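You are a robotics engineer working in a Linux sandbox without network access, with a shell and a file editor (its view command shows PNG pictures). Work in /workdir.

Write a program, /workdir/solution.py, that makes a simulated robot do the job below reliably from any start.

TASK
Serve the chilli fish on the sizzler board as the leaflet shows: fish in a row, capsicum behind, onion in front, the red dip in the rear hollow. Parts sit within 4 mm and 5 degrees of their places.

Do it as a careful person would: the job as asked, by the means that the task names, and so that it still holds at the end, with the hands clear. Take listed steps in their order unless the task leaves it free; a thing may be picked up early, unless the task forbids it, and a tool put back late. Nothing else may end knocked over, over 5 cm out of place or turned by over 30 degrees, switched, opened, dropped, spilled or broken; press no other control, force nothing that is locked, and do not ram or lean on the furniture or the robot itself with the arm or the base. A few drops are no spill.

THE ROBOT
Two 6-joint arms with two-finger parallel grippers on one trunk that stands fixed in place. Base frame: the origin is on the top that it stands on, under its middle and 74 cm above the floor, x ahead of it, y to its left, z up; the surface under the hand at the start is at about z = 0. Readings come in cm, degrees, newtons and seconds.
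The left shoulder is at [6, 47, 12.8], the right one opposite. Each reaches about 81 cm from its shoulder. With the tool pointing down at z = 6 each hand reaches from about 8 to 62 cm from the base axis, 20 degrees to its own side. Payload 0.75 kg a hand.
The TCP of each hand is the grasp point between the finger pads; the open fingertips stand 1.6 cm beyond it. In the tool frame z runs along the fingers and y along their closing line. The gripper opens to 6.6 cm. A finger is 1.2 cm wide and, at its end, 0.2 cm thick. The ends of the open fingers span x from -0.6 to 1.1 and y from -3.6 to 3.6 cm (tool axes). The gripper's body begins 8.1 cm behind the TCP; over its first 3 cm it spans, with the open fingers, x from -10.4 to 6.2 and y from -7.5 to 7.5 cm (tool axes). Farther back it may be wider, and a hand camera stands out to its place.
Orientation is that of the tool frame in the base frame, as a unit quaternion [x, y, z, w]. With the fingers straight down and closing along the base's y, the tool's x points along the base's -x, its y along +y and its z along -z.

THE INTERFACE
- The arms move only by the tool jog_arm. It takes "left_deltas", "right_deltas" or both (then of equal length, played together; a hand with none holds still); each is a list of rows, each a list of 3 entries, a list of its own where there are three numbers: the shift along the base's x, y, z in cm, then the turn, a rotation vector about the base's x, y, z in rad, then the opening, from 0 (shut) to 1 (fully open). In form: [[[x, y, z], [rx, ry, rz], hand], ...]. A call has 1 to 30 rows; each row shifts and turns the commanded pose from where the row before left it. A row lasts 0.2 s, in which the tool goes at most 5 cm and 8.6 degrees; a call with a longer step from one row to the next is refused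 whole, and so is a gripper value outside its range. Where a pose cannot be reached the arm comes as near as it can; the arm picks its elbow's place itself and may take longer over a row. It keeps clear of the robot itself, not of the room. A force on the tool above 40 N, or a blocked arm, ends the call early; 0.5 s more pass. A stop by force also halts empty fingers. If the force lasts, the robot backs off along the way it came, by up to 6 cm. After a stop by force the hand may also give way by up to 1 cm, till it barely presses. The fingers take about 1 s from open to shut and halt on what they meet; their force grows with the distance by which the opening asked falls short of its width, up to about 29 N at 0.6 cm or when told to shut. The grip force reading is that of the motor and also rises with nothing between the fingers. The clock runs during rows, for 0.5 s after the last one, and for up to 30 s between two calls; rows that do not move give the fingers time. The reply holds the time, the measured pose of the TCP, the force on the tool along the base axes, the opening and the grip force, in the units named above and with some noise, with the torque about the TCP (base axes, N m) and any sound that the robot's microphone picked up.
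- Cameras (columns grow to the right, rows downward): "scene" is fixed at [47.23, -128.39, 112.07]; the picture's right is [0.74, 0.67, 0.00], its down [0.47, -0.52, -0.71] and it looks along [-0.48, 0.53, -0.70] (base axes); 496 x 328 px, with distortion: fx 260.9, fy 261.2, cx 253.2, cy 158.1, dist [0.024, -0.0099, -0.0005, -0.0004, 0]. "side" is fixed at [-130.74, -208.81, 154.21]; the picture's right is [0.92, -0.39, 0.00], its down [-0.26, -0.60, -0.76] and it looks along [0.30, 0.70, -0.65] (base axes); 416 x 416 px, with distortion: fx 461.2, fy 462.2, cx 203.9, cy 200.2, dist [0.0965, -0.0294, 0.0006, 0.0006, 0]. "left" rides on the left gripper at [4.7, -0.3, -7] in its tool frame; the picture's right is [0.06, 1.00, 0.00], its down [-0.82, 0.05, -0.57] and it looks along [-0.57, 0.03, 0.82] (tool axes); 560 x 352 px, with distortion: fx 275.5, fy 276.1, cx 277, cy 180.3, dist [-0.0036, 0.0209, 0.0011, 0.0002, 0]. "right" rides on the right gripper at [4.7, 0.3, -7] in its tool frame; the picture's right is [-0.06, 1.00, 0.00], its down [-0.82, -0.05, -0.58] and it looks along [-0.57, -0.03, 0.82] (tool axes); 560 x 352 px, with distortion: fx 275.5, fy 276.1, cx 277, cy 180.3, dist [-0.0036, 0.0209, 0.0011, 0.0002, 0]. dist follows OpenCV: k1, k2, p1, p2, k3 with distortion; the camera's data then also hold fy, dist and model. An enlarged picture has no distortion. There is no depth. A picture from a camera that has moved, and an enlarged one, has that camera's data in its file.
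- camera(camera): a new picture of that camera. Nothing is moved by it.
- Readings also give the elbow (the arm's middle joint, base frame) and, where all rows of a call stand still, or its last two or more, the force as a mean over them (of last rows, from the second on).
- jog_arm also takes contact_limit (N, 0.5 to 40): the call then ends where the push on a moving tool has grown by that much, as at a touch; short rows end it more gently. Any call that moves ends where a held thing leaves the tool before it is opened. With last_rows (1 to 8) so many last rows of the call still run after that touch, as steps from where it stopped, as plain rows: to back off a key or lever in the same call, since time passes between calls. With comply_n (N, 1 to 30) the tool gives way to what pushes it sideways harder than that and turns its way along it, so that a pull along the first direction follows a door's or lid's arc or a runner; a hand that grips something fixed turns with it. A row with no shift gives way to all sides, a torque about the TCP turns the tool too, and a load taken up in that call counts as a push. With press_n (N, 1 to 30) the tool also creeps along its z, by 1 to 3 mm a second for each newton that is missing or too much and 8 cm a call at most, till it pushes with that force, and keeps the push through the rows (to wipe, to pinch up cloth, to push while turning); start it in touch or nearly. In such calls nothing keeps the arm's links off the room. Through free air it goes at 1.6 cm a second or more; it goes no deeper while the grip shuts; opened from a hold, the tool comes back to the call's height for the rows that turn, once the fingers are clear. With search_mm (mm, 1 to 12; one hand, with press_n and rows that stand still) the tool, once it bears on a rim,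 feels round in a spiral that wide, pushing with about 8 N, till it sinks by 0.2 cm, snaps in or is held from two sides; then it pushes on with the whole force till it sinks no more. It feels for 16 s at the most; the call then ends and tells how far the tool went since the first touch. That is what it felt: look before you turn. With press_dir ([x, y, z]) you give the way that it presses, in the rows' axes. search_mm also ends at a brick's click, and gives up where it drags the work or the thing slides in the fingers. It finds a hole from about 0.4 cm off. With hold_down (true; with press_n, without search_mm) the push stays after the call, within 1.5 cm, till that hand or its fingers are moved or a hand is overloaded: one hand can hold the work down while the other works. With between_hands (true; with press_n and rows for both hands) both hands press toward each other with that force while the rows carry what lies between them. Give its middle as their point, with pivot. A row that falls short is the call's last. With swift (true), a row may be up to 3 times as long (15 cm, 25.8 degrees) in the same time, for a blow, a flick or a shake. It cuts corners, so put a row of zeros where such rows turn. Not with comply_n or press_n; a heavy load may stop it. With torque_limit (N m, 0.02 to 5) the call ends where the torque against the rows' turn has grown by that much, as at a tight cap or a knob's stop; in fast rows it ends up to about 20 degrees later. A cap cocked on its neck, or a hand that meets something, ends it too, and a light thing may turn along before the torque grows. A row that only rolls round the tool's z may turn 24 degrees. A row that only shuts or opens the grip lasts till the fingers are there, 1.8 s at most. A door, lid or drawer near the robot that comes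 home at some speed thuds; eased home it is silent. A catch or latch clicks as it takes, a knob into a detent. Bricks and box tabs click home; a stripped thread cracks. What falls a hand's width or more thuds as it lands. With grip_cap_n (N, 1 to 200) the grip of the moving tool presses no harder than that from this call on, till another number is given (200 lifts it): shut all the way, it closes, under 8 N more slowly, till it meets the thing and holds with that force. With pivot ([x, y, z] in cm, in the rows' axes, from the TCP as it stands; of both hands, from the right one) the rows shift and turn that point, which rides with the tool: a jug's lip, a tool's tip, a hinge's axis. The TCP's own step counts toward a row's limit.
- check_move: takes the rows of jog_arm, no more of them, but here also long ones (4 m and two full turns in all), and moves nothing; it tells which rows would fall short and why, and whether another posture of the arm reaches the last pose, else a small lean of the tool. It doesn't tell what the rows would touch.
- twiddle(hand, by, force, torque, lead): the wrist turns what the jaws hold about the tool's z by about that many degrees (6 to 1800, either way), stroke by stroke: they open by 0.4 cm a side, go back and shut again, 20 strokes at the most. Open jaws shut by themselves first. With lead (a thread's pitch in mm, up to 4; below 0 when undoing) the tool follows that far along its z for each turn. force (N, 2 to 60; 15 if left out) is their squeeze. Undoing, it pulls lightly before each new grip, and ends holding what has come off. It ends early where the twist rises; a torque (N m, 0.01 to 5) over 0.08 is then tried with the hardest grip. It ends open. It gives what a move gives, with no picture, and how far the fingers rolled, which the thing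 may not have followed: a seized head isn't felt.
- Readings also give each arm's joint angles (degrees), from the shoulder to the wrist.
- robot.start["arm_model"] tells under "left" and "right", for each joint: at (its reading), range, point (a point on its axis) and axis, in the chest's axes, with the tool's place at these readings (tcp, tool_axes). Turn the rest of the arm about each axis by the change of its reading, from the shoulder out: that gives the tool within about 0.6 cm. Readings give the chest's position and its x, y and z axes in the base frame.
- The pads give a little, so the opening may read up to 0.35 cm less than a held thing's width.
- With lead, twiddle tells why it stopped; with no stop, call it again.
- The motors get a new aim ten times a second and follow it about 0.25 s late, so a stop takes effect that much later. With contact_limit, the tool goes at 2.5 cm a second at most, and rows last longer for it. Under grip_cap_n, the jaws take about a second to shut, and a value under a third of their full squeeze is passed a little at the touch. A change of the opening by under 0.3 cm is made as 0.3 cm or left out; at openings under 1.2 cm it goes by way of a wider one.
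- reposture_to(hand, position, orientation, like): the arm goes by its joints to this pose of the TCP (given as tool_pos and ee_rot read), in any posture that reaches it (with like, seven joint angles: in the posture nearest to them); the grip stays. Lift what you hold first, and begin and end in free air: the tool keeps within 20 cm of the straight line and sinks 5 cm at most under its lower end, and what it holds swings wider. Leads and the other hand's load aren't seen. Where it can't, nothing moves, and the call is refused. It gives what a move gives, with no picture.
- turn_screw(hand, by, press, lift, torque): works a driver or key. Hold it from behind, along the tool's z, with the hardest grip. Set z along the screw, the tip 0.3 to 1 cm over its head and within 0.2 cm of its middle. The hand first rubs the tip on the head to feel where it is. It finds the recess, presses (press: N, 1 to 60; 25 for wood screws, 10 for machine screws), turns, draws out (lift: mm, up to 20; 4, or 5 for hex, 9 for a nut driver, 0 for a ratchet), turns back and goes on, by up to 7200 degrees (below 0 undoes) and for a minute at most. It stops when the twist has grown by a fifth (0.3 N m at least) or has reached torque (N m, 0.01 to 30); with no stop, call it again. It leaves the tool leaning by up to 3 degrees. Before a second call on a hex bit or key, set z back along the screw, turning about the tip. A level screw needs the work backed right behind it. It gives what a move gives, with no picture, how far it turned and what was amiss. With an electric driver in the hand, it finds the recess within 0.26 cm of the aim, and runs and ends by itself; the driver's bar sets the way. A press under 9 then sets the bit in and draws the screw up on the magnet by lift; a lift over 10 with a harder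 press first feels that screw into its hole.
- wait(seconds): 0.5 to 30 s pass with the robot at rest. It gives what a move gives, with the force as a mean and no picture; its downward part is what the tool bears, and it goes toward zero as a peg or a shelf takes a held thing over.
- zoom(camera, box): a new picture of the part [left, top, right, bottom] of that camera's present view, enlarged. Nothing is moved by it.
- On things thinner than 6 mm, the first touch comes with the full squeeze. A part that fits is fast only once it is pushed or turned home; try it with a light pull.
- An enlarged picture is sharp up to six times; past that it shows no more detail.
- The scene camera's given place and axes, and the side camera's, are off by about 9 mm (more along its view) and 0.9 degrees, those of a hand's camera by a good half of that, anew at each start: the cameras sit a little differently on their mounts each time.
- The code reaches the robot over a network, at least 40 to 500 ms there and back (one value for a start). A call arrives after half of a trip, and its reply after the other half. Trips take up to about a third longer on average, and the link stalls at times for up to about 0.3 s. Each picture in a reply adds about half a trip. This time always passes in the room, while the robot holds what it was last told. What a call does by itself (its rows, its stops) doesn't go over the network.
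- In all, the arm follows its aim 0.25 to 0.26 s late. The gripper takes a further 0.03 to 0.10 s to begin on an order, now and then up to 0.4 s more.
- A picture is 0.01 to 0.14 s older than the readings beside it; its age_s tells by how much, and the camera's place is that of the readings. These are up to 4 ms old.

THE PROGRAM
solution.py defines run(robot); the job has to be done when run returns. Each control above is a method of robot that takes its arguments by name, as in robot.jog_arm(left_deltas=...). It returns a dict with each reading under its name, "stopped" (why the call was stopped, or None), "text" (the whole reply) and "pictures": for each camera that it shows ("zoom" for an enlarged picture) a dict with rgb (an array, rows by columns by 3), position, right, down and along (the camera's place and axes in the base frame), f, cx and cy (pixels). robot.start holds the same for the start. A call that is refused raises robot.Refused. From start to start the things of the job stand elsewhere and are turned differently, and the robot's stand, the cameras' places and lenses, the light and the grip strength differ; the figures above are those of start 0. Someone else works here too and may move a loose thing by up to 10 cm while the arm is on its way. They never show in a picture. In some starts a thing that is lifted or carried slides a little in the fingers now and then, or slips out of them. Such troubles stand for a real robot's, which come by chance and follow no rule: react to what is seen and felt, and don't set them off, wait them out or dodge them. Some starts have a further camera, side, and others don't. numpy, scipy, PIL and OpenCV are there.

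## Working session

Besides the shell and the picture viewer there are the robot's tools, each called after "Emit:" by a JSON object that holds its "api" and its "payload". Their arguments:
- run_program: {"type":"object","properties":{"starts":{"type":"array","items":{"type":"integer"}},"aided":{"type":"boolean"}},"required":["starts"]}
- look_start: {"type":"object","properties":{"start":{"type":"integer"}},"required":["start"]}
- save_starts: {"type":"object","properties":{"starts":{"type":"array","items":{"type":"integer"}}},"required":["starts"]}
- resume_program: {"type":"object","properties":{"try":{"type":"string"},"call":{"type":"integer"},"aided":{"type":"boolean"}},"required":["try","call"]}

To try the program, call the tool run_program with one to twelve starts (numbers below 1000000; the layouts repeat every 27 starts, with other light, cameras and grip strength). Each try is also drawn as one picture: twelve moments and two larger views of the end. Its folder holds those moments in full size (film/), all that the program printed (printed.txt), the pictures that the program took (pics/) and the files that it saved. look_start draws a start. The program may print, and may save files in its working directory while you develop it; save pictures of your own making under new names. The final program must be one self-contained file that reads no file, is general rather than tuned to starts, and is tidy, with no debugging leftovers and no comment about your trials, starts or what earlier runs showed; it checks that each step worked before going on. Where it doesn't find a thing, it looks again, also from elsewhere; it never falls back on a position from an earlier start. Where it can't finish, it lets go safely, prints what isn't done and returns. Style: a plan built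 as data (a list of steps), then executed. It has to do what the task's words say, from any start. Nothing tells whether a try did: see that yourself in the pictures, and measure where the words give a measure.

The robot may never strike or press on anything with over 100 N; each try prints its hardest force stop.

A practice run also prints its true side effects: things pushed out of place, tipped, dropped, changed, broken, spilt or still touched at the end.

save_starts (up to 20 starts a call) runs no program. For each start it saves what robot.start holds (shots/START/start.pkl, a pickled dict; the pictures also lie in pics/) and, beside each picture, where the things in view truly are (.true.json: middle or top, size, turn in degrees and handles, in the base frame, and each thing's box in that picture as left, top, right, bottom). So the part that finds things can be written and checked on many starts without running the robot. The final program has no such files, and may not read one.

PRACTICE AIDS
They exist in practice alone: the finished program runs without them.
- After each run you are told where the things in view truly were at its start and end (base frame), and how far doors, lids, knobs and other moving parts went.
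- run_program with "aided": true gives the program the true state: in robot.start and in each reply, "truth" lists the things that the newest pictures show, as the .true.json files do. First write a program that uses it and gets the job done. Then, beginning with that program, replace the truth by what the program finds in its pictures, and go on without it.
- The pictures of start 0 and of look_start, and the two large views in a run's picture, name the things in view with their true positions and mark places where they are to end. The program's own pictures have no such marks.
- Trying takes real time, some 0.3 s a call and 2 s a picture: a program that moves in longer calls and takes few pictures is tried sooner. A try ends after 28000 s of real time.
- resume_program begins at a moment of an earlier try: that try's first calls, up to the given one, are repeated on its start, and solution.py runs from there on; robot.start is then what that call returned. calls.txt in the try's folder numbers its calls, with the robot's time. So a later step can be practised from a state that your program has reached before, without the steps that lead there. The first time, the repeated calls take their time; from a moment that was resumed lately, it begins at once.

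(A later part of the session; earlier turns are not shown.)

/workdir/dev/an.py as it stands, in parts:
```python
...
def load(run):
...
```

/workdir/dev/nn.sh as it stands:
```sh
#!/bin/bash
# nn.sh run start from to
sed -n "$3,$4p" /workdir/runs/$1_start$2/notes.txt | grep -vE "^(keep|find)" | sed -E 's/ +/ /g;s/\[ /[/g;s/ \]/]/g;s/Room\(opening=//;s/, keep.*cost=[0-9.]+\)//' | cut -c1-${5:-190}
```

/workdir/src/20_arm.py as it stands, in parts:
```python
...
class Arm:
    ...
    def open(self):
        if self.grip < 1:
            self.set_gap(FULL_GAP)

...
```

```bash
cd /workdir && grep -nE "TROUBLE|FINAL|CRASH" runs/019_*/notes.txt | cut -c1-330; echo; dev/nn.sh 019 10 86 96; echo; dev/nn.sh 019 9 172 182
```

```text
runs/019_start10/notes.txt:95:TROUBLE fish the fingers do not get down beside the fish
runs/019_start10/notes.txt:165:TROUBLE fish the right arm was stopped (stopped in row 3 (right hand): the held thing left the tool; the commanded pose is now the measured one)
runs/019_start10/notes.txt:361:TROUBLE fish the right arm was stopped (stopped in row 3 (right hand): the held thing left the tool; the commanded pose is now the measured one)
runs/019_start10/notes.txt:524:TROUBLE capsicum spoiled
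runs/019_start10/notes.txt:580:TROUBLE capsicum the capsicum is not where it was
runs/019_start10/notes.txt:613:TROUBLE capsicum the capsicum is not where it was
runs/019_start10/notes.txt:649:TROUBLE capsicum the capsicum is not where it was
runs/019_start10/notes.txt:685:TROUBLE capsicum the capsicum is not where it was
runs/019_start10/notes.txt:702:TROUBLE capsicum the capsicum is not where it was
runs/019_start10/notes.txt:738:TROUBLE capsicum the capsicum is not where it was
runs/019_start10/notes.txt:755:TROUBLE capsicum the capsicum is not where it was
runs/019_start10/notes.txt:772:TROUBLE capsicum the capsicum is not where it was
runs/019_start10/notes.txt:838:TROUBLE capsicum the capsicum cannot be brought to its place
runs/019_start10/notes.txt:902:TROUBLE onion the right arm was stopped (stopped in row 3 (right hand): the held thing left the tool; the commanded pose is now the measured one)
runs/019_start10/notes.txt:944:TROUBLE onion the left arm was stopped (stopped in row 3 (left hand): the held thing left the tool; the commanded pose is now the measured one)
runs/019_start10/notes.txt:966:TROUBLE onion the left arm was stopped (stopped in row 3 (left hand): the held thing left the tool; the commanded pose is now the measured one)
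runs/019_start10/notes.txt:1242:FINAL di(0.1 -0.2 0.0|0|0) fi(-0.0 0.1 0.0|0|0) fi(-0.0 -0.0 0.0|-1|0) fi(-0.1 0.1 0.0|0|0) fi(-0.1 0.0 0.0|-1|0) fi(-0.3 0.1 0.0|1|0) ca(-0.1 0.0 0.0|1|0) cafar on(-0.1 -0.0 0.0|-1|0) on(-0.2 0.1 0.0|0|0) so(-0.1 0.0 0.0|0|0) ch(-0.1 0.1 0.0|0|0) sp(0.1 -0.1 0.0|0|0) li(0.0 0.1 0.0|0|0) t=2791 sp
runs/019_start2/notes.txt:252:TROUBLE fish spoiled
runs/019_start2/notes.txt:342:TROUBLE fish the board is not where it was
runs/019_start2/notes.txt:455:TROUBLE capsicum spoiled
runs/019_start2/notes.txt:542:TROUBLE capsicum the capsicum is not where it was
runs/019_start2/notes.txt:573:TROUBLE capsicum the capsicum is not where it was
runs/019_start2/notes.txt:606:TROUBLE capsicum the capsicum is not where it was
runs/019_start2/notes.txt:637:TROUBLE capsicum the capsicum is not where it was
runs/019_start2/notes.txt:668:TROUBLE capsicum the capsicum is not where it was
runs/019_start2/notes.txt:699:TROUBLE capsicum the capsicum is not where it was
runs/019_start2/notes.txt:730:TROUBLE capsicum the capsicum is not where it was
runs/019_start2/notes.txt:761:TROUBLE capsicum the capsicum is not where it was
runs/019_start2/notes.txt:792:TROUBLE capsicum the capsicum is not where it was
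runs/019_start2/notes.txt:823:TROUBLE capsicum the capsicum is not where it was
runs/019_start2/notes.txt:860:TROUBLE onion the right arm was stopped (stopped in row 3 (right hand): the held thing left the tool; the commanded pose is now the measured one)
runs/019_start2/notes.txt:1040:TROUBLE chilli dip a pose is out of the left arm's reach
runs/019_start2/notes.txt:1195:FINAL di(0.2 0.1 0.0|0|0) fi(-0.1 -0.0 0.0|0|0) fi(-0.2 -0.0 0.0|1|0) fi(-0.1 -0.2 0.0|-2|0) fi(-0.2 -0.2 0.0|-1|0) fi(-0.2 -0.2 0.0|-1|0) ca(-0.0 0.1 0.0|-1|0) cafar on(-0.1 -0.1 0.0|-1|0) on(-0.2 -0.2 0.0|-1|0) so(-0.1 -0.3 0.0|0|0) ch(-0.0 -0.1 0.0|0|0) sp(-0.0 0.0 0.0|-1|0) li(-0.2 -0.3 0.0|0|0
runs/019_start21/notes.txt:268:TROUBLE fish the fish is not where it was
runs/019_start21/notes.txt:378:TROUBLE capsicum the left arm was stopped (stopped in row 3 (left hand): the held thing left the tool; the commanded pose is now the measured one)
runs/019_start21/notes.txt:539:TROUBLE onion the left arm was stopped (stopped in row 3 (left hand): the held thing left the tool; the commanded pose is now the measured one)
runs/019_start21/notes.txt:743:TROUBLE lime the lime is not where it was
runs/019_start21/notes.txt:768:TROUBLE lime the lime is not where it was
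runs/019_start21/notes.txt:793:TROUBLE lime the lime is not where it was
runs/019_start21/notes.txt:870:FINAL di(0.2 0.2 0.0|0|0) fi(0.1 0.1 0.0|0|0) fi(0.0 0.1 0.0|-1|0) fi(0.0 0.0 0.0|-1|0) fi(-0.1 -0.0 0.0|-1|0) fi(-0.1 -0.2 0.0|-1|0) ca(-0.1 0.1 0.0|-3|0) ca(-0.3 -0.1 0.0|0|0) on(-0.0 0.1 0.0|0|0) on(-0.0 0.0 0.0|-1|0) so(-0.1 0.1 0.0|0|0) ch(0.1 -0.1 0.0|0|0) sp(0.0 0.3 0.0|-1|0) li(-0.1 -0.2 0.
runs/019_start26/notes.txt:762:FINAL di(0.2 0.2 0.0|0|0) fi(0.1 -0.0 0.0|-1|0) fi(0.1 -0.1 0.0|1|0) fi(0.1 -0.1 0.0|1|0) fi(0.1 -0.1 0.0|-3|0) fi(-0.1 0.0 0.0|-1|0) ca(0.0 -0.1 0.0|0|0) ca(0.0 0.0 0.0|-2|0) on(-0.0 0.2 0.0|-1|0) on(-0.0 0.1 0.0|-1|0) so(0.1 -0.1 0.0|0|0) ch(0.1 0.0 0.0|0|0) sp(0.0 -0.0 0.0|0|0) li(0.3 -0.1 -0.1|
runs/019_start4/notes.txt:327:TROUBLE capsicum the board is not where it was
runs/019_start4/notes.txt:704:FINAL di(0.1 0.1 0.0|-1|0) fi(0.1 -0.1 0.0|0|1) fi(-0.1 -0.1 0.0|0|1) fi(-0.2 -0.2 0.0|-1|1) fi(-0.1 0.1 0.0|-1|1) fi(-0.1 0.0 0.1|1|1) ca(-0.1 -0.1 0.1|1|0) ca(-0.3 -0.0 0.1|1|0) on(0.1 -0.0 0.0|0|0) on(-0.1 0.1 0.0|1|0) so(0.2 0.2 0.0|0|0) ch(-0.0 0.3 0.0|0|0) sp(0.2 0.0 0.0|1|0) li(0.3 0.1 0.0|0|
runs/019_start9/notes.txt:181:TROUBLE fish the fingers do not get down beside the fish
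runs/019_start9/notes.txt:241:TROUBLE fish the right arm was stopped (stopped in row 3 (right hand): the held thing left the tool; the commanded pose is now the measured one)
runs/019_start9/notes.txt:585:TROUBLE spoon the spoon cannot be brought to its place
runs/019_start9/notes.txt:608:TROUBLE spoon the spoon cannot be brought to its place
runs/019_start9/notes.txt:628:TROUBLE spoon the spoon cannot be brought to its place
runs/019_start9/notes.txt:657:TROUBLE spoon the spoon does not lie in the fingers as it should
runs/019_start9/notes.txt:674:TROUBLE spoon the spoon cannot be brought to its place
runs/019_start9/notes.txt:700:TROUBLE spoon the spoon does not lie in the fingers as it should
runs/019_start9/notes.txt:729:TROUBLE spoon the spoon does not lie in the fingers as it should
runs/019_start9/notes.txt:879:FINAL di(-0.1 0.1 0.0|0|0) fi(0.3 0.1 0.0|0|1) fi(0.1 0.0 0.0|-2|1) fi(-0.1 -0.1 0.0|0|1) fi(-0.1 0.0 0.0|-1|1) fi(-0.2 -0.1 0.0|0|1) ca(-0.1 0.0 0.1|0|0) ca(-0.1 -0.1 0.1|0|0) on(-0.1 -0.1 0.0|-1|0) on(0.0 -0.2 0.0|0|0) so(0.1 0.1 0.0|0|0) ch(-0.2 0.0 0.0|0|0) sp(0.2 -0.1 0.0|1|0) li(0.2 0.3 0.0|0|

CHECK dish 1 0.12 0.1 t=165 (-0.0 -0.2 0.0|0|0)
 align tray 0.96 44 0.15 [-0.05 0.17 0.01 0.1 0.01 0.2]
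 measure fish 0.89 45 0.01 [26.3 -12.76 0.41] -10.2 TRUE-est [0.07 -0.16 -0.04] yaw -0.4 tilt 0 pic 114
CHECK fish 0 40.12 -15.7 t=176 far
LEG left [0. 0.2 1.3] 4.55 tip 0.81 lean 20 cost 7.3 [26.3 -12.77] -> [35.14 26.36 1.9] 5 tilt 0
 home fish 0.93 45 0.01 [26.67 -13. 0.41] -10.3 TRUE-est [-0.3 0.07 -0.04] yaw -0.3 tilt 0 pic 117
 home fish 0.89 46 0.01 [26.27 -12.74 0.45] -10.6 TRUE-est [0.1 -0.19 -0.07] yaw 0.0 tilt 0 pic 120
 home fish 0.85 43 0.01 [26.28 -12.77 0.35] -10.4 TRUE-est [0.09 -0.16 0.02] yaw -0.2 tilt 0 pic 122
 at 0.7 [0.01 0.26 -0.36 0.01 0.01 0.] [2. -4.3 -0.2]
TROUBLE fish the fingers do not get down beside the fish

 align board 0.98 42 0.10 [-0.12 -0.14 0.03 -0.14 -0.02 -0.29]
 home fish 0.89 46 0.02 [28.44 -6.31 2.] 63.7 TRUE-est [0.1 -0.06 -0.02] yaw 0.7 tilt 0 pic 224
 align dish 0.83 18 0.09 [0.06 0.24 0.03 0.02 -0.12 0.11]
 align board 0.98 40 0.12 [-0.04 -0.15 0.04 -0.02 -0.12 -0.11]
 home fish 0.79 55 0.03 [28.46 -6.35 1.99] 63.4 TRUE-est [0.08 -0.02 -0.01] yaw 1.0 tilt 0 pic 227
 align dish 0.62 14 0.10 [0.03 0.15 0.01 -0. -0.08 0.08]
 align board 0.99 38 0.14 [-0.02 -0.11 0.04 -0.02 -0.1 -0.08]
 home fish 0.66 55 0.03 [28.44 -6.36 1.9] 63.8 TRUE-est [0.1 -0.01 0.08] yaw 0.6 tilt 0 pic 229
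 at 0.7 [-0.05 0.21 -0.47 0. 0. 0.] [-0.8 0.5 -1.2]
TROUBLE fish the fingers do not get down beside the fish
```

```bash
cd /workdir && cat dev/lib.py; cat dev/sm.py; ls dev; du -sh runs; df -h /workdir | tail -1; nproc; free -g | head -2
```

```text
import glob,pickle,json,sys,time
for f in sorted(glob.glob('/workdir/src/[1-8]*.py')): exec(compile(open(f).read(),f,'exec'))
np.set_printoptions(precision=2,suppress=True,linewidth=170)
from an import load
class Fake:
    def __init__(s,start): s.start=start
def rgb(p): return dict(p,rgb=cv2.imread(p['file'])[...,::-1].copy())
def mkview(e,arms,h=None):
    h=h or e['kw']['camera'];a=arms[h];a.read(e.get('state',e['out']));P=e['out']['pictures'];v=View(rgb(P.get('zoom') or P[h]),a);v.file=(P.get('zoom') or P[h])['file'];v.tag=e['tag'];return v
def mkarms(log):
    r=Fake(log[0]['out']);return {h:Arm(r,h) for h in('left','right')}
def img(v,gamma=.8): return (255*(np.clip(v.pixels[...,::-1],0,255)/255)**gamma).astype(np.uint8).copy()
def grid(ims,cols,out='pics/m.png',sc=1):
    h=max(i.shape[0] for i in ims);w=max(i.shape[1] for i in ims);M=np.zeros(((len(ims)+cols-1)//cols*h,cols*w,3),np.uint8)
    for k,i in enumerate(ims): M[k//cols*h:k//cols*h+i.shape[0],k%cols*w:k%cols*w+i.shape[1]]=i if i.ndim==3 else i[...,None]
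    cv2.imwrite(out,cv2.resize(M,None,fx=sc,fy=sc,interpolation=cv2.INTER_AREA))
def dots(im,uv,c=(0,255,0),k=1):
    for p in uv:
        if abs(p).max()<5000: cv2.circle(im,(int(round((p[0]+.5)*k-.5)),int(round((p[1]+.5)*k-.5))),1 if k>1 else 0,c,-1)
def recal(run):
    """arms calibrated offline + all views (cached calibration)"""
    import os
    log=load(run);arms=mkarms(log)
    E=[e for e in log[1:] if e['call'] in('camera','zoom') and e['kw']['camera'] in arms]
    V=[mkview(e,arms) for e in E]
    f=run+'/cal.pkl'
    if not os.path.exists(f):
        C=[v for v in V if v.tag in('survey','calib',None)]
        for a in arms.values(): calibrate_mount(a,[v for v in C if v.arm is a][:6])
        for v in C: v.update()
        b,sc=Overhead(C,'wood',2).find(36.6,22,range(-120,-59,3),1)[0]
        b,sh=calibrate_joints(C,b)
        pickle.dump(({h:(a.mount,a.bias) for h,a in arms.items()},b),open(f,'wb'))
    c,b=pickle.load(open(f,'rb'))
    for h,a in arms.items(): a.mount,a.bias=c[h]
    for v,e in zip(V,E): v.update();v.e=e
    return log,arms,V,b
def topview(v,frame,hx,hy,z,s=30,gamma=.7):
    x,y=np.meshgrid(np.arange(-hx,hx,1/s),-np.arange(-hy,hy,1/s))
    P=place(frame,np.stack([x,y,0*x+z],-1));uv=v.project(P).astype(np.float32)
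    return cv2.remap(img(v,gamma),uv[...,0],uv[...,1],cv2.INTER_CUBIC)
def tpose(t,foot=False): return flat(*t['centre'][:2],t['foot_top_z'][0] if foot else t['centre'][2],t['yaw'])
def plot(x,Y,w=1300,h=230,lim=None):
    Y=np.array(Y,float).reshape(len(x),-1);im=np.full((h,w,3),255,np.uint8);lo,hi=lim or (Y.min()-1e-3,Y.max()+1e-3);x=np.array(x,float)
    X=40+(x-x.min())/(np.ptp(x)+1e-9)*(w-50);f=lambda y:h-15-(y-lo)/(hi-lo)*(h-25)
    st=10**np.floor(np.log10((hi-lo)/2.5));st*=1 if (hi-lo)/st<12 else 2
    for t in np.arange(np.ceil(lo/st),hi/st)*st: cv2.line(im,(40,int(f(t))),(w,int(f(t))),(220,220,220));cv2.putText(im,'%g'%round(t,3),(0,int(f(t))+4),0,.35,(0,0,0))
    for t in np.linspace(x.min(),x.max(),12): cv2.putText(im,'%.4g'%t,(int(30+(t-x.min())/(np.ptp(x)+1e-9)*(w-50)),h-2),0,.35,(0,0,0))
    for y,c in zip(Y.T,[(0,0,255),(0,150,0),(255,0,0),(0,150,200),(200,0,200),(0,0,0)]):
        for a,b in zip(X,f(y)): cv2.circle(im,(int(a),int(np.clip(b,-5,h+5))),2,c,-1)
    return im
"""sm.py PREFIX start:idx ... [-c colour]"""
from show import *
a=sys.argv[2:];col=None;cols=None;sc=1
if '-c' in a: i=a.index('-c');col=a[i+1];del a[i:i+2]
if '-n' in a: i=a.index('-n');cols=int(a[i+1]);del a[i:i+2]
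I=[];c={}
for x in a:
    n,ids=x.split(':');run=glob.glob('runs/%s_start%s'%(sys.argv[1],n))[0]
    if n not in c: c={n:views_of(run)}
    log,arms,F=c[n]
    for i in map(int,ids.split(',')):
        if any(f['i']==i for f in F): I.append(overlay(log,arms,F,i,1,col))
        else: I.append(img(mkview(log[i],arms)))
cols=cols or (2 if len(I)<5 else 3);grid(I,cols,sc=min(1,1400/560/cols))
a1.py
a2.py
a3.py
a4.py
a5.py
a6.py
a7.py
a8.py
ac.py
ac2.py
ac3.py
ac4.py
an.py
arm1.py
b1.py
b2.py
b3.py
b4.py
b5.py
b6.py
b7.py
b8.py
bad66.npy
base0.py
c1.py
c2.py
c3.py
c4.py
c5.py
c6.py
c7.py
c8.py
cams7.pkl
d1.py
d10.py
d11.py
d12.py
d13.py
d14.py
d15.py
d16.py
d17.py
d18.py
d19.py
d2.py
d3.py
d4.py
d5.py
d6.py
d7.py
d8.py
d9.py
dbg.py
e1.py
e2.py
e3.py
e4.py
e5.py
e6.py
ed.py
exp.py
fish.npy
fitshape.py
follows.pkl
fr1.py
fr2.py
kin0.py
leaf.npy
lib.py
log.py
mk.sh
mk2.sh
mont.py
mounts.pkl
nn.sh
rect.py
replay.py
rf.py
show.py
sm.py
sp1.py
sp2.py
sp3.py
sp4.py
sp5.py
st.py
stitch.py
sv.py
tr.py
track.pkl
x1.py
x2.py
x3.py
x4.py
x5.py
x6.py
x7.py
x8.py
x9.py
y1.py
2.6G	runs
/dev/vda        252G  4.1G   78G   5% /
2
               total        used        free      shared  buff/cache   available
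Mem:               3           0           3           0           0           3
```

```bash
cd /workdir && cat > dev/lg.py <<'E'
"""lg.py RUN START FROM TO : calls"""
import pickle,sys,numpy as np
np.set_printoptions(precision=2,suppress=True,linewidth=200)
L=pickle.load(open('/workdir/runs/%s_start%s/log.pkl'%tuple(sys.argv[1:3]),'rb'))
for i in range(int(sys.argv[3]),int(sys.argv[4])+1):
    e=L[i];kw=e['kw'];o=e['out']
    if e['call']!='jog_arm': print(i,e['call'],kw);continue
    h='left' if 'left_deltas' in kw else 'right';R=kw[h+'_deltas']
    print(i,h[0],len(R),np.sum([r[0] for r in R],0),'g%.2f'%R[-1][2],'->',np.array(o[h+'_tool_pos']),np.array(o[h+'_joint angles'])[[0,1,3,5]],'F',np.array(o[h+'_contact_force']),o[h+'_finger_gap'],o[h+'_finger_force'],(o['stopped'] or '')[:60])
E
python3 dev/lg.py 019 10 115 126; echo; python3 dev/lg.py 019 9 222 233; grep -h "^  at" runs/019_*/notes.txt | sed -E 's/.*\) \[ *//;s/\].*//' | awk '{printf "%.2f %.2f %.2f | ", $1,$2,$3} END{print NR}' | fold -w 200
```

```text
115 r 19 [ -0.31 -25.7   15.1 ] g1.00 -> [ 26.07 -39.54  22.79] [ 19.5 -28.2 116.8  90.4] F [ 0.1  1.1 -2.3] 6.6 0.1 
116 l 22 [ -0.73 -51.92 -14.95] g1.00 -> [ 26.03 -10.37   7.76] [69.3 43.8 53.1 65.9] F [-1.4  5.4 -0.5] 6.56 0.0 
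117 camera {'camera': 'left'}
118 l 3 [0 0 0] g0.90 -> [ 26.08 -10.52   7.71] [69.3 44.1 52.6 65.9] F [-2.4  5.9 -0.2] 5.95 0.1 
119 l 7 [-0.14 -2.39 -3.4 ] g0.90 -> [ 25.86 -12.84   4.18] [70.3 51.5 45.5 65.3] F [ 1.  -0.9  0.8] 5.95 0.1 
120 camera {'camera': 'left'}
121 l 7 [-0.06  0.15 -2.01] g0.90 -> [ 25.82 -12.83   2.63] [70.4 52.2 47.2 62.9] F [-0.1 -0.6  1.1] 5.95 0.1 
122 camera {'camera': 'left'}
123 l 6 [ 0.1  -0.02 -0.48] g0.90 -> [ 25.75 -12.86   1.81] [70.4 52.7 47.9 61.8] F [ 0.8 -0.8  0.4] 5.95 0.1 
124 l 6 [ 0.3  -0.57  3.64] g0.90 -> [ 25.83 -13.14   2.52] [70.4 52.5 47.  62.1] F [ 2.  -4.3 -0.2] 5.95 0.1 
125 l 3 [0 0 0] g0.90 -> [ 25.83 -13.16   2.57] [70.4 52.4 47.  62.1] F [ 2.1 -3.8 -0.7] 5.95 0.1 
126 l 6 [-0.03  0.25  5.  ] g0.90 -> [ 25.88 -12.99   7.24] [70.4 50.4 41.9 69.3] F [ 0.8 -0.2 -1.8] 5.95 0.2 

222 l 30 [  1.49 -36.29 -10.76] g1.00 -> [26.66  3.73 12.17] [66.2 25.  75.3 78.8] F [-2.   4.1 -0.6] 6.6 0.0 
223 l 8 [ 0.34 -8.49 -2.41] g1.00 -> [26.91 -5.04  9.64] [69.2 40.8 53.3 80.1] F [-0.6  4.9  0.6] 6.6 0.0 
224 camera {'camera': 'left'}
225 l 3 [0 0 0] g0.90 -> [26.9  -5.18  9.66] [69.3 41.  52.9 80.2] F [-1.4  4.2 -1.4] 6.0 0.0 
226 l 7 [ 1.77 -0.26 -3.55] g0.90 -> [28.57 -5.44  6.01] [67.9 44.5 53.6 75.9] F [-1.   3.8  0.1] 6.0 0.0 
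227 camera {'camera': 'left'}
228 l 7 [-0.28  0.12 -1.93] g0.90 -> [28.56 -5.45  4.46] [67.9 45.2 55.3 73.4] F [ 0.2 -1.   1.1] 6.0 0.1 
229 camera {'camera': 'left'}
230 l 6 [-0.01 -0.16  0.6 ] g0.90 -> [28.5  -5.32  3.56] [68.1 45.2 57.  71.7] F [ 1.6 -2.7  0. ] 6.0 0.0 
231 l 6 [ 0.13 -0.52  2.39] g0.90 -> [28.55 -5.7   4.59] [68.2 45.1 55.2 73. ] F [-0.8  0.5 -1.2] 6.0 0.1 
232 l 3 [0 0 0] g0.91 -> [28.54 -5.72  4.68] [68.2 45.1 55.1 73. ] F [-0.8 -0.3 -2.6] 6.0 0.0 
233 l 6 [-0.18  0.25  4.99] g0.91 -> [28.42 -5.77  9.62] [68.2 43.6 48.4 81.3] F [-0.7  1.1 -0.9] 6.0 0.0 
-0.04 0.06 -0.03 | 0.01 0.26 -0.36 | -0.02 0.02 -0.04 | 0.01 0.03 -0.05 | -0.02 -0.04 -0.05 | -0.08 -0.05 0.00 | -0.04 0.03 0.08 | -0.04 -0.10 0.03 | 0.08 -0.01 0.03 | -0.00 0.03 0.07 | 0.04 -0.11 -0.
00 | -0.12 -0.06 -0.02 | -0.03 -0.03 0.12 | 0.08 0.08 0.02 | 0.07 -0.07 0.07 | 0.01 0.01 -0.04 | -0.05 -0.03 0.07 | -0.07 0.01 0.19 | -0.10 -0.02 0.07 | -0.04 0.04 0.10 | 0.03 0.04 0.05 | -0.04 0.03 -
0.04 | -0.09 -0.05 0.16 | -0.02 -0.08 0.05 | -0.03 -0.07 -0.08 | 0.05 0.09 -0.12 | -0.08 0.09 -0.12 | 0.07 0.16 -0.25 | -0.09 -0.08 0.02 | -0.03 0.08 0.01 | -0.03 -0.08 -0.05 | -0.01 0.09 0.04 | 0.00 
0.01 0.02 | -0.02 -0.06 -0.06 | 0.07 -0.02 0.09 | -0.01 -0.01 -0.06 | -0.09 -0.04 0.02 | 0.05 0.06 0.07 | -0.08 0.06 -0.03 | 0.00 -0.03 -0.01 | -0.06 -0.00 0.11 | 0.02 0.10 0.06 | -0.04 0.03 -0.01 | -
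0.04 0.01 -0.03 | 0.01 0.08 0.08 | -0.01 0.07 -0.03 | -0.01 -0.03 -0.01 | 0.10 -0.03 0.03 | 0.08 -0.01 0.13 | 0.04 -0.01 0.05 | 0.01 0.02 -0.01 | 0.05 0.03 -0.05 | 0.02 0.00 -0.02 | -0.04 0.05 -0.02 |
 0.10 -0.06 0.08 | -0.12 -0.05 -0.05 | 0.06 -0.05 0.09 | 0.00 0.01 0.06 | 0.01 -0.01 -0.01 | -0.03 0.02 -0.05 | 0.01 -0.02 -0.02 | -0.04 -0.07 -0.05 | -0.07 -0.03 -0.03 | -0.06 0.01 0.01 | -0.04 0.08 
0.02 | 0.14 0.03 0.09 | 0.03 0.07 0.07 | 0.00 -0.06 -0.02 | 0.01 -0.13 0.20 | 0.02 0.01 0.04 | 0.01 -0.13 0.01 | -0.06 -0.06 -0.07 | 0.01 0.05 -0.05 | -0.04 -0.06 -0.05 | 0.04 0.03 0.14 | 0.02 -0.01 -
0.03 | -0.07 0.05 0.03 | 0.05 -0.04 0.29 | -0.01 0.10 0.01 | -0.09 0.18 -0.17 | 0.09 -0.12 0.07 | 0.01 0.09 0.15 | 0.09 0.05 -0.01 | 0.09 0.02 -0.02 | -0.09 -0.05 0.09 | 0.00 -0.09 -0.03 | 0.08 0.12 0
.04 | -0.08 0.08 -0.28 | 0.06 0.07 0.15 | -0.01 0.00 0.18 | 0.07 -0.05 0.07 | -0.04 -0.04 0.10 | -0.06 -0.05 0.23 | 0.02 -0.03 0.07 | 0.01 -0.17 0.28 | -0.14 0.12 -0.09 | 0.01 0.06 0.03 | 0.02 -0.08 -
0.11 | -0.04 -0.02 0.02 | 0.05 0.01 -0.10 | 0.01 -0.04 0.09 | 0.09 0.05 0.07 | -0.04 0.05 0.01 | 0.03 0.00 0.19 | 0.07 0.00 0.08 | 0.04 0.11 -0.03 | 0.05 -0.02 0.08 | -0.13 0.01 -0.02 | -0.08 0.05 0.0
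4 | 0.08 0.08 0.03 | -0.07 0.10 0.03 | 0.07 -0.00 0.03 | 0.08 -0.08 0.21 | 0.03 -0.02 0.08 | -0.04 -0.09 0.18 | 0.02 -0.10 0.04 | 0.08 -0.09 -0.04 | -0.05 0.05 -0.04 | 0.03 -0.04 0.03 | -0.00 0.00 0.1
2 | 0.07 -0.02 -0.03 | 0.04 0.00 0.01 | -0.01 0.09 0.01 | -0.04 -0.03 -0.11 | 0.01 0.06 -0.06 | 0.02 0.01 -0.03 | 0.01 0.08 0.08 | -0.00 0.06 -0.00 | 0.06 -0.04 0.13 | 0.08 0.02 0.02 | 0.11 0.20 0.15 
| -0.02 0.08 0.08 | 0.02 0.17 -0.30 | 0.03 0.05 -0.00 | -0.05 0.21 -0.47 | 0.05 -0.06 0.00 | 0.00 0.02 0.09 | 0.06 0.09 -0.07 | 0.04 -0.08 -0.06 | 0.10 0.02 0.11 | -0.02 -0.03 -0.05 | 0.04 0.00 0.09 |
 -0.11 0.10 0.03 | 0.02 -0.07 0.23 | 0.01 -0.08 -0.01 | -0.07 0.09 0.01 | -0.00 0.03 0.07 | 0.03 -0.01 0.08 | -0.01 0.05 -0.04 | -0.04 0.10 0.02 | 0.11 -0.04 0.19 | -0.03 0.09 -0.13 | 0.07 -0.01 0.16 
| 0.13 0.02 0.06 | 0.07 0.01 0.09 | 0.00 -0.07 0.00 | 156
```

```bash
cd /workdir && ls runs; cat > dev/sl.py <<'E'
import pickle,sys,glob,numpy as np,collections
np.set_printoptions(precision=2,suppress=True,linewidth=200)
for run in sorted(sum([glob.glob('/workdir/runs/%s_start*'%p) for p in sys.argv[1:]],[])):
    try: L=pickle.load(open(run+'/log.pkl','rb'))
    except Exception: continue
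    s=''
    for i,e in enumerate(L[:-1]):
        if e['call']=='jog_arm' and 'grip_cap_n' in e['kw']:
            h='left' if 'left_deltas' in e['kw'] else 'right';o=e['out'];n=L[i+1]['out']
            st=None
            for m in L[i+1:i+25]:
                if m['call']=='jog_arm' and m['kw'].get(h+'_deltas',[[0,0,1]])[-1][2]>0: break
                if m['out'].get('stopped'): st=m;break
            s+=' %s%.1f/%.0f'%(h[0],o[h+'_finger_gap'],o[h+'_finger_force'])
            if st: s+='**SLIP(%s,%s,g%.1f,dz%.1f)'%(L.index(st)-i if 0 else [k for k in range(i,i+26) if L[k] is st][0]-i,st['out']['stopped'][11:17],st['out'][h+'_finger_gap'],st['out'][h+'_tool_pos'][2]-o[h+'_tool_pos'][2])
    print(run[-14:],s)
E
python3 dev/sl.py 016 017 018 019
```

```text
002_start1
004_start0
005_start0
006_start25
007_start25
008_start1
008_start18
008_start7
008_start8
009_start25
010_start25
011_start25
012_start25
013_start16
013_start18
013_start21
013_start24
013_start26
013_start7
013_start8
013_start9
014_start25
015_start1
015_start16
015_start18
015_start25
015_start26
015_start7
015_start8
015_start9
016_start1
016_start16
016_start25
016_start7
016_start8
016_start9
017_start1
017_start16
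017_start25
017_start7
017_start8
017_start9
018_start0
019_start10
019_start2
019_start21
019_start26
019_start4
019_start9
uns/016_start1  l0.4/29 r4.4/4
ns/016_start16  l0.5/33 r4.4/6
ns/016_start25  l0.4/27 l4.4/4
uns/016_start7  l0.4/28 r4.3/4
uns/016_start8  l0.4/27 r4.5/4
uns/016_start9  l0.4/25 r4.4/3
uns/017_start1  l0.4/29 l0.4/29 r4.4/5 l4.4/6 r4.4/4 r4.4/6**SLIP(4,row 5 ,g1.6,dz2.9) r4.5/4 r4.4/6 r2.1/5 l3.5/6 r2.3/5 r2.2/5 r2.3/4 l3.7/5 l3.5/4 r2.3/5 l3.6/6 l5.5/8 l5.4/8 r5.3/8 r5.5/8 r1.3/14 l1.3/14 l3.8/5 l4.4/4 l4.4/5 r5.4/8 l4.4/3 r4.2/5
ns/017_start16  l0.5/32 l0.4/33 r4.4/6 l4.4/6 r4.4/4 r4.4/6 l4.4/6 r4.2/6 r4.3/5 r2.3/3 l0.0/27 l3.4/6 r2.1/6 r2.3/7 l3.6/6 r2.2/7 l3.5/7 l5.4/8 r5.3/9 l5.3/7 r5.3/10 r5.3/8 r1.3/14 l1.3/13 l3.8/5 l3.8/6 r3.7/5
ns/017_start25  l0.4/27 l4.3/5 l4.4/5 l4.4/5 l4.4/5 l4.4/3 l4.4/4 r4.4/4 l4.4/5 r4.3/5 l4.4/5 r2.8/4 l4.4/4 r2.3/5 l3.4/6 r3.5/4 l3.5/4 r2.2/6 l3.4/6 r2.2/3 l3.4/3 l5.3/8 l5.4/8 l5.4/8 l5.5/8 l5.4/8 r1.3/14 l1.3/15 l1.3/15 l3.8/5 l4.4/5
uns/017_start7  l0.6/28**SLIP(8,row 3 ,g0.4,dz3.8) l0.4/28 l0.4/28 l0.4/28 r4.4/6 r4.5/3 r4.4/6 r4.4/6 r4.4/4 r4.4/6 r4.3/4 r2.2/4 l3.6/3 r2.2/3 r3.6/6 r3.7/4 r2.2/7 l3.6/6 l3.5/7 r3.5/7 l5.4/9 r5.3/8 l5.5/8 r5.3/8 r1.3/13 l3.8/5 l3.8/5 r3.7/4
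uns/017_start8  l0.4/27 l0.4/27 r4.4/4 l4.3/5 l4.4/4 l4.3/5 l4.5/4 r4.5/4**SLIP(3,row 6 ,g3.0,dz2.7) r4.5/4 r4.4/5 l4.4/5 l4.4/4 r4.4/3 r4.4/6 r3.2/4**SLIP(1,row 3 ,g2.5,dz1.6) r2.1/5 r3.5/5 r3.7/4 l3.5/4 r3.6/4**SLIP(1,row 3 ,g3.0,dz1.5) r3.5/6 l5.4/8 l5.4/8 r5.4/8 l5.4/8 r5.4/8 r1.3/15 l3.8/4 l3.8/5 l2.9/3**SLIP(4,row 1 ,g0.3,dz3.4) r3.8/5**SLIP(1,row 3 ,g3.2,dz1.0) r3.7/3 r4.3/4 r4.3/4 l3.6/5 r2.2/5 l2.2/6 r4.2/4 l4.4/6 l4.4/4 l2.8/6 r5.4/8
uns/017_start9  l0.4/25 l0.4/25 r4.3/3 l4.3/4 r4.4/4 l4.3/5 l4.3/4 r4.4/4**SLIP(1,row 3 ,g3.2,dz1.7) r4.4/5 l4.4/4 l4.4/5 r4.4/4 l4.4/4 r4.4/3 r2.2/5 l3.4/4 l3.4/4 r2.2/6 l3.6/4 l3.6/4 r2.2/6 l3.5/3 r3.7/5 l3.7/6 l5.5/9 l5.5/9 r5.4/9 l3.8/3
uns/018_start0  r4.4/6 l4.4/5 l4.3/4 l4.3/5 l4.4/4 l4.3/4 l4.3/4 l4.2/5 l4.2/5 l4.2/4 l4.2/5 l4.3/5 l4.4/4 l2.8/6 l2.7/6 l2.8/6 l3.8/5 l4.1/5 l4.1/5 l4.1/5 l4.1/5 r2.1/6 l2.2/5 l3.2/6 l3.3/5 l3.2/6 l2.6/4 l1.6/3 l2.3/5 l2.3/4 l2.4/5 l2.3/5 r2.2/6
ns/019_start10  l0.4/33 l4.3/5 l4.4/4 r4.4/5**SLIP(1,row 3 ,g2.8,dz1.6) l4.3/5 r4.4/6 l4.4/4 l4.4/5 r4.4/5 l4.4/4 r4.4/5**SLIP(1,row 3 ,g3.7,dz1.4) r4.3/4 l4.3/5 r2.2/4 l3.5/4 r3.4/3 r3.3/4 r3.4/5 r3.4/5 r2.2/6 r2.2/7 l3.6/4 r3.4/6**SLIP(1,row 3 ,g2.4,dz1.8) r2.3/4 l3.5/4**SLIP(1,row 3 ,g0.4,dz1.8) l3.3/3**SLIP(1,row 3 ,g1.1,dz1.4) l3.1/5 l3.6/5 l5.5/9 l5.5/8 r1.3/14 l1.3/14 l1.3/14 l3.8/4
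uns/019_start2  l0.4/33 l0.4/33 r4.3/5 l4.3/6 r4.4/5 l4.3/5 r4.4/4 r4.4/3 r4.4/4 r4.4/6 r4.4/4 l4.4/4 r4.4/4 r4.4/6 r3.5/3 r2.2/5 l3.5/4 r3.2/6**SLIP(1,row 3 ,g2.2,dz1.4) r2.3/4 l3.6/3 r2.2/7 l3.6/5 l5.5/8 l5.5/8 l5.4/8 r1.3/14 l3.8/6
ns/019_start21  l0.4/33 l0.4/33 r4.3/5 l4.5/3 l4.4/4 r4.4/5 l4.4/3 r4.5/3 r4.3/6 r4.4/6 r2.2/6 l3.5/3**SLIP(1,row 3 ,g2.5,dz1.8) l3.5/4 r2.2/4 r2.2/7 l3.5/7 r2.2/7 l3.6/3**SLIP(1,row 3 ,g2.7,dz1.5) l3.4/5 l5.4/8 l5.5/8 r5.5/8 r1.3/13 l3.8/5
ns/019_start26  l0.4/23 l0.5/23 l4.4/4 r4.4/4 l4.4/4 r4.4/4 l4.3/4 r2.9/4 l4.4/4 r4.4/4 r2.2/4 l3.4/4 l3.5/4 r2.2/3 l3.5/4 r2.2/4 l3.6/3 l3.6/5 r2.2/4 l3.6/6 l5.4/8 l5.5/10 r1.3/12 l3.8/4
uns/019_start4  l0.4/32 r4.3/5 l4.3/6 r4.3/5 l4.3/5 r4.4/6 r4.4/6 r2.8/6 r2.2/6 l3.6/4 r3.6/4 r2.2/7 l3.5/7 r3.7/5 l5.5/8 l5.5/9 r5.3/7 r1.3/12 l1.3/13 l3.8/4
uns/019_start9  l0.4/25 r4.4/4 l4.3/4 r4.4/4 l4.4/5 r4.4/5**SLIP(1,row 3 ,g3.1,dz1.8) r4.4/4 r4.4/5 l4.4/5 r4.4/4 r2.2/4 l3.6/4 l3.5/5 r2.1/4 r2.2/5 r3.7/6 l5.5/9 l5.5/9 r5.3/8 r0.6/20 r0.6/15 r0.6/20 r0.6/21 r1.3/14 l3.8/4
```

```bash
cd /workdir && for f in runs/017_start{8,9} runs/019_start{10,2,21,9}; do echo $f; grep -E "^LEG|^  at|^  shut|left the tool" $f/notes.txt | grep -B3 "left the tool" | grep -vE "^--|TROUBLE" | sed -E 's/ +/ /g;s/Room\(opening=//;s/, keep.*cost=[0-9.]+\)//' | cut -c1-130 | paste - - -; done; echo; grep -hE "^LEG" runs/019_*/notes.txt | sed -E 's/ +/ /g;s/\[ /[/' | awk '{print $2,$6,$7,$8,$9,$10,$11}' | sed -E 's/\] //' | sort | uniq -c | sort -k1 -n -r | head -30
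```

```text
runs/017_start8
LEG right [0. 0.2 1.3] 4.55 tip 0.81 lean 20 cost 6.4 [ 28.97 -34.77] -> [32.98 5.87 1.85] -1	 at 0.7 [ 0.04 -0.03 -0.05 -0. 0. -0.01] [1.1 0.2 1.7]	 shut 4.45 4.55 3.90
LEG right [0. 0.25 0.8 ] 3.60 tip 0.85 lean 29 cost 10.7 [ 42.78 -35.45] -> [37.21 6.11 1.85] -91	 at 0.7 [-0.08 -0.04 -0.08 0. 0.01 -0. ] [ 0.4 -0.1 0.4]	 shut 3.23 3.60 4.10
LEG right [0. 0.25 0.8 ] 3.60 tip 0.65 lean 10 cost 8.4 [ 35.27 -25.36] -> [28.6 -2.63 1.85] -92	 at 0.27 [ 0.01 0.1 -0.09 0.01 -0. 0.01] [0.6 0.1 1.3]	 shut 3.65 3.60 4.30
LEG left [0. 0.08 1.3 ] 3.30 tip 1.10 lean 10 cost 10.0 [33.22 5.98] -> [33.08 5.86 1.85] -1	 at 0.27 [ 0.01 0.01 0.05 -0. -0. 0. ] [ 0.8 -1.6 2.3]	 shut 2.85 3.30 3.10
LEG right [ 0. -0.2 1.7] 4.55 tip 1.66 lean -20 cost 9.6 [32.69 -6.51] -> [33.08 5.85 1.85] -1	 at 0.7 [ 0.02 0.01 0.02 -0. -0. -0. ] [-0.5 0.9 -3. ]	 shut 3.81 4.55 4.60
runs/017_start9
LEG right [0. 0.2 1.3] 4.55 tip 0.90 lean 29 cost 7.9 [ 34.28 -30.29] -> [37.48 8.25 1.85] 5	 at 0.7 [-0.09 -0.02 -0.04 0. -0. -0. ] [1. 0.6 2.3]	 shut 4.44 4.55 4.10
runs/019_start10
 shut 4.39 4.55 4.20	 at 0.7 [-0.02 -0.04 -0.05 0. 0.01 0. ] [0. 0.1 1.2]	 shut 4.39 4.45 4.60
LEG right [0. 0.2 1.3] 4.55 tip 0.90 lean 29 cost 9.0 [ 27.17 -28.63] -> [36.74 10.05 1.9 ] 5 tilt 0	 at 0.7 [-0.12 -0.06 -0.02 -0. -0. 0. ] [ 0.6 -0.6 1.9]	 shut 4.42 4.55 4.60
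 shut 3.60 3.60 3.80	 at 0.7 [-0.02 -0.08 0.05 -0. 0. 0. ] [-0.3 0.8 1.4]	 shut 3.40 3.50 6.50
LEG left [0. 0.25 0.8 ] 3.60 tip 0.65 lean 29 cost 8.4 [ 33.21 -12.84] -> [32.32 13.33 1.9 ] -84 tilt 0	 at 0.7 [ 0.05 0.09 -0.12 0. 0. 0.01] [-2.4 4. -0.3]	 shut 3.54 3.60 3.80
LEG left [0. 0.25 0.8 ] 3.60 tip 0.65 lean 29 cost 10.9 [ 33.24 -12.93] -> [32.3 13.34 1.9 ] -84 tilt 0	 at 0.7 [-0.08 0.09 -0.12 0. -0. -0. ] [-3.5 3.8 0.8]	 shut 3.30 3.60 3.20
runs/019_start2
 shut 3.54 3.60 4.40	 at 0.7 [ 0.02 0. -0.02 -0. 0.01 0. ] [0.1 0.3 2.1]	 shut 3.24 3.50 6.30
runs/019_start21
LEG left [0. 0.25 0.8 ] 3.60 tip 0.56 lean 20 cost 6.3 [31.47 -6.28] -> [45.23 12.4 1.9 ] -87 tilt 0	 at 0.7 [-0.04 -0.06 -0.05 0. -0. -0. ] [0.3 0. 1.6]	 shut 3.50 3.60 3.40
LEG left [0. 0.25 0.8 ] 3.60 tip 0.45 lean 10 cost 6.6 [31.28 -6.41] -> [37.37 3.08 1.9 ] -87 tilt 0	 at 0.7 [-0.09 0.18 -0.17 0.01 0. -0. ] [0. 1.3 0.5]	 shut 3.63 3.60 3.30
runs/019_start9
LEG right [0. 0.2 1.3] 4.55 tip 0.90 lean 29 cost 7.9 [ 34.38 -29.96] -> [37.27 8.43 1.9 ] 4 tilt 0	 at 0.7 [ 0. 0.02 0.09 0. -0.01 0. ] [ 0.2 -0.1 1.2]	 shut 4.44 4.55 4.70

     14 left 4.55 tip 0.60 lean 0 cost
     10 left 3.60 tip 0.35 lean 0
      9 right 4.55 tip 0.60 lean 0 cost
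      9 right 2.45 tip 0.50 lean 0 cost
      7 right 4.55 tip 0.90 lean 29 cost
      6 right 4.55 tip 0.70 lean 10 cost
      6 right 2.45 tip 0.60 lean 10 cost
      6 left 5.60 tip 2.41 lean 20 cost
      5 left 5.60 tip 2.50 lean 29 cost
      5 left 4.55 tip 0.81 lean 20 cost
      4 left 3.60 tip 0.45 lean 10
      4 left 3.60 tip 0.45 lean -10
      4 left 0.70 tip 0.59 lean 0
      3 right 4.55 tip 0.81 lean 20 cost
      3 right 2.45 tip 1.40 lean 29 cost
      3 right 1.40 tip 0.50 lean -10 cost
      3 right 0.75 tip 0.45 lean 0 cost
      2 right 5.60 tip 2.20 lean 0 cost
      2 right 1.40 tip 0.70 lean 29 cost
      2 left 5.60 tip 2.30 lean 10 cost
      2 left 4.55 tip 0.90 lean 29 cost
      2 left 4.55 tip 0.70 lean 10 cost
      2 left 4.05 tip 1.31 lean 20 cost
      2 left 4.05 tip 1.10 lean 0 cost
      2 left 3.60 tip 0.65 lean 29
      2 left 3.60 tip 0.56 lean 20
      2 left 3.60 tip 0.56 lean -20
      2 left 1.40 tip 0.40 lean 0 cost
      2 left 0.70 tip 0.69 lean 9
      1 right 5.60 tip 2.30 lean 10 cost
```

```bash
cd /workdir && for s in 10 21 9 2 4 26; do echo "== $s"; grep -E "^LEG|^  shut|feel" runs/019_start$s/notes.txt | sed -E 's/ +/ /g;s/\[ /[/g;s/ \]/]/g' | awk '/^LEG/{lean=$0; sub(/.*\] [0-9.]+ tip [0-9.]+ lean /,"",lean); sub(/ .*/,"",lean)} /shut/{w=$3; n=0} /feel/{n++; if(n==1||n==4){ s=$0; sub(/^[^[]*\[/,"",s); split(s,a," "); if(n==1) printf "%s/%s:%.1f", w,lean,a[3]; else printf ",%.1f  ", a[3]}} END{print ""}' | fold -w 200; done
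```

```text
== 10
0.70/0:0.0,0.0  4.55/-20:-0.1,-0.1  4.55/0:-0.1,-0.1  4.55/29:-0.1,-0.1  4.55/10:-0.1,-0.1  4.55/0:-0.1,-0.1  4.55/0:-0.1,-0.1  4.55/10:-0.1,-0.1  4.55/0:-0.1,-0.2  4.55/10:-0.1,-0.1  4.55/0:-0.1,-0.1
  2.45/10:-0.1,-0.1  3.60/0:-0.0,0.0  3.50/0:-0.1,0.1  3.50/0:-0.1,-0.0  3.50/14:-0.1,0.0  3.50/14:0.0,0.0  2.45/10:-0.1,-0.2  2.45/0:0.0,-0.0  3.60/-20:0.0,0.1  2.45/0:-0.1,-0.1  3.60/-29:0.5,0.5  3.
60/10:0.0,0.0  5.60/10:-0.1,-0.1  5.60/20:-0.1,-0.2  1.40/29:0.1,-0.0  1.40/0:0.1,0.0  1.40/10:-0.0,0.0  4.05/0:-0.1,-0.1  
== 21
0.70/18:0.0,0.0  0.70/0:0.0,0.0  4.55/0:-0.1,-0.0  4.55/20:-0.1,-0.0  4.55/0:-0.1,-0.1  4.55/0:-0.1,-0.1  4.55/20:-0.1,-0.1  4.55/29:-0.1,-0.1  4.55/20:-0.1,-0.0  4.55/-10:-0.1,-0.2  2.45/0:-0.2,-0.2 
 3.60/-10:-0.1,0.1  2.45/29:-0.0,0.1  2.45/10:-0.0,0.0  3.60/10:-0.0,-0.0  2.45/10:-0.0,0.0  3.60/-10:-0.0,-0.1  5.60/29:-0.0,-0.1  5.60/20:-0.0,-0.0  5.60/10:0.2,-0.1  1.40/-10:0.0,0.0  4.05/29:-0.1,
-0.1  
== 9
0.70/9:0.1,0.1  4.55/0:-0.0,-0.0  4.55/10:0.1,0.1  4.55/0:0.0,-0.0  4.55/-10:-0.1,-0.1  4.55/29:-0.1,-0.1  4.55/20:-0.1,-0.1  4.55/0:-0.1,-0.1  4.55/10:-0.0,-0.1  2.45/0:-0.0,-0.1  3.60/-10:-0.1,0.1  
3.60/10:-0.3,-0.1  2.45/29:-0.1,0.0  2.45/29:-0.0,0.0  3.60/20:-0.0,0.1  5.60/29:-0.0,-0.1  5.60/20:-0.0,-0.0  5.60/0:0.0,0.0  0.75/20:0.00.75/0:0.10.75/0:0.00.75/0:-0.1,-0.2  1.40/-10:0.0,0.1  4.05/2
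0:-0.1,-0.1  
== 2
0.70/9:0.1,0.1  0.70/0:0.0,0.1  4.55/0:-0.1,-0.1  4.55/0:-0.1,-0.0  4.55/0:-0.1,-0.1  4.55/0:-0.0,-0.0  4.45/0:-0.0,0.0  4.45/0:-0.0,-0.0  4.45/25:-0.0,-0.0  4.45/25:-0.1,-0.0  4.55/0:-0.1,-0.1  4.55/
0:-0.1,-0.1  4.55/29:-0.0,0.0  4.55/20:-0.1,-0.0  3.50/20:-0.0,0.0  2.45/0:-0.2,-0.1  3.60/0:-0.1,0.1  2.45/0:-0.0,0.0  3.60/0:-0.1,-0.0  2.45/0:0.0,0.1  3.60/0:-0.0,0.0  5.60/20:0.0,-0.1  5.60/29:0.1
5.60/29:0.0,-0.1  1.40/-20:0.0,0.1  4.05/10:-0.1,-0.1  
== 4
0.70/14:0.1,0.1  4.55/0:-0.0,0.1  4.55/20:-0.1,-0.1  4.55/0:-0.0,-0.0  4.55/20:-0.0,-0.0  4.55/29:-0.3,-0.3  4.55/20:-0.1,-0.1  3.30/10:-0.0,-0.0  2.45/0:-0.1,-0.3  3.60/-20:-0.1,0.0  3.60/29:-0.0,0.1
  2.45/0:0.0,0.1  3.60/-10:-0.1,-0.1  3.60/10:-0.0,0.1  5.60/29:0.0,-0.1  5.60/20:0.1,0.1  5.60/0:0.1,0.1  1.40/-10:0.0,-0.1  1.40/0:0.0,-0.0  4.05/20:-0.1,-0.1  
== 26
0.70/4:0.0,0.0  0.70/0:-0.1,0.0  4.55/29:-0.0,-0.0  4.55/10:-0.1,-0.2  4.55/0:-0.0,-0.1  4.55/10:-0.1,-0.2  4.55/0:0.0,0.0  3.30/10:-0.0,-0.1  4.55/0:-0.0,-0.1  4.55/29:-0.0,0.0  2.45/10:-0.1,-0.2  3.
60/0:-0.2,0.1  3.60/0:-0.1,-0.1  2.45/10:-0.1,-0.2  3.60/0:-0.1,0.1  2.45/10:-0.0,0.1  3.60/0:-0.1,-0.2  3.60/0:0.0,-0.0  2.45/10:-0.0,0.1  3.60/0:-0.0,-0.1  5.60/10:0.0,-0.1  5.60/20:0.1,-0.2  1.40/2
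9:-0.1,0.0  4.05/0:-0.0,-0.0  
```

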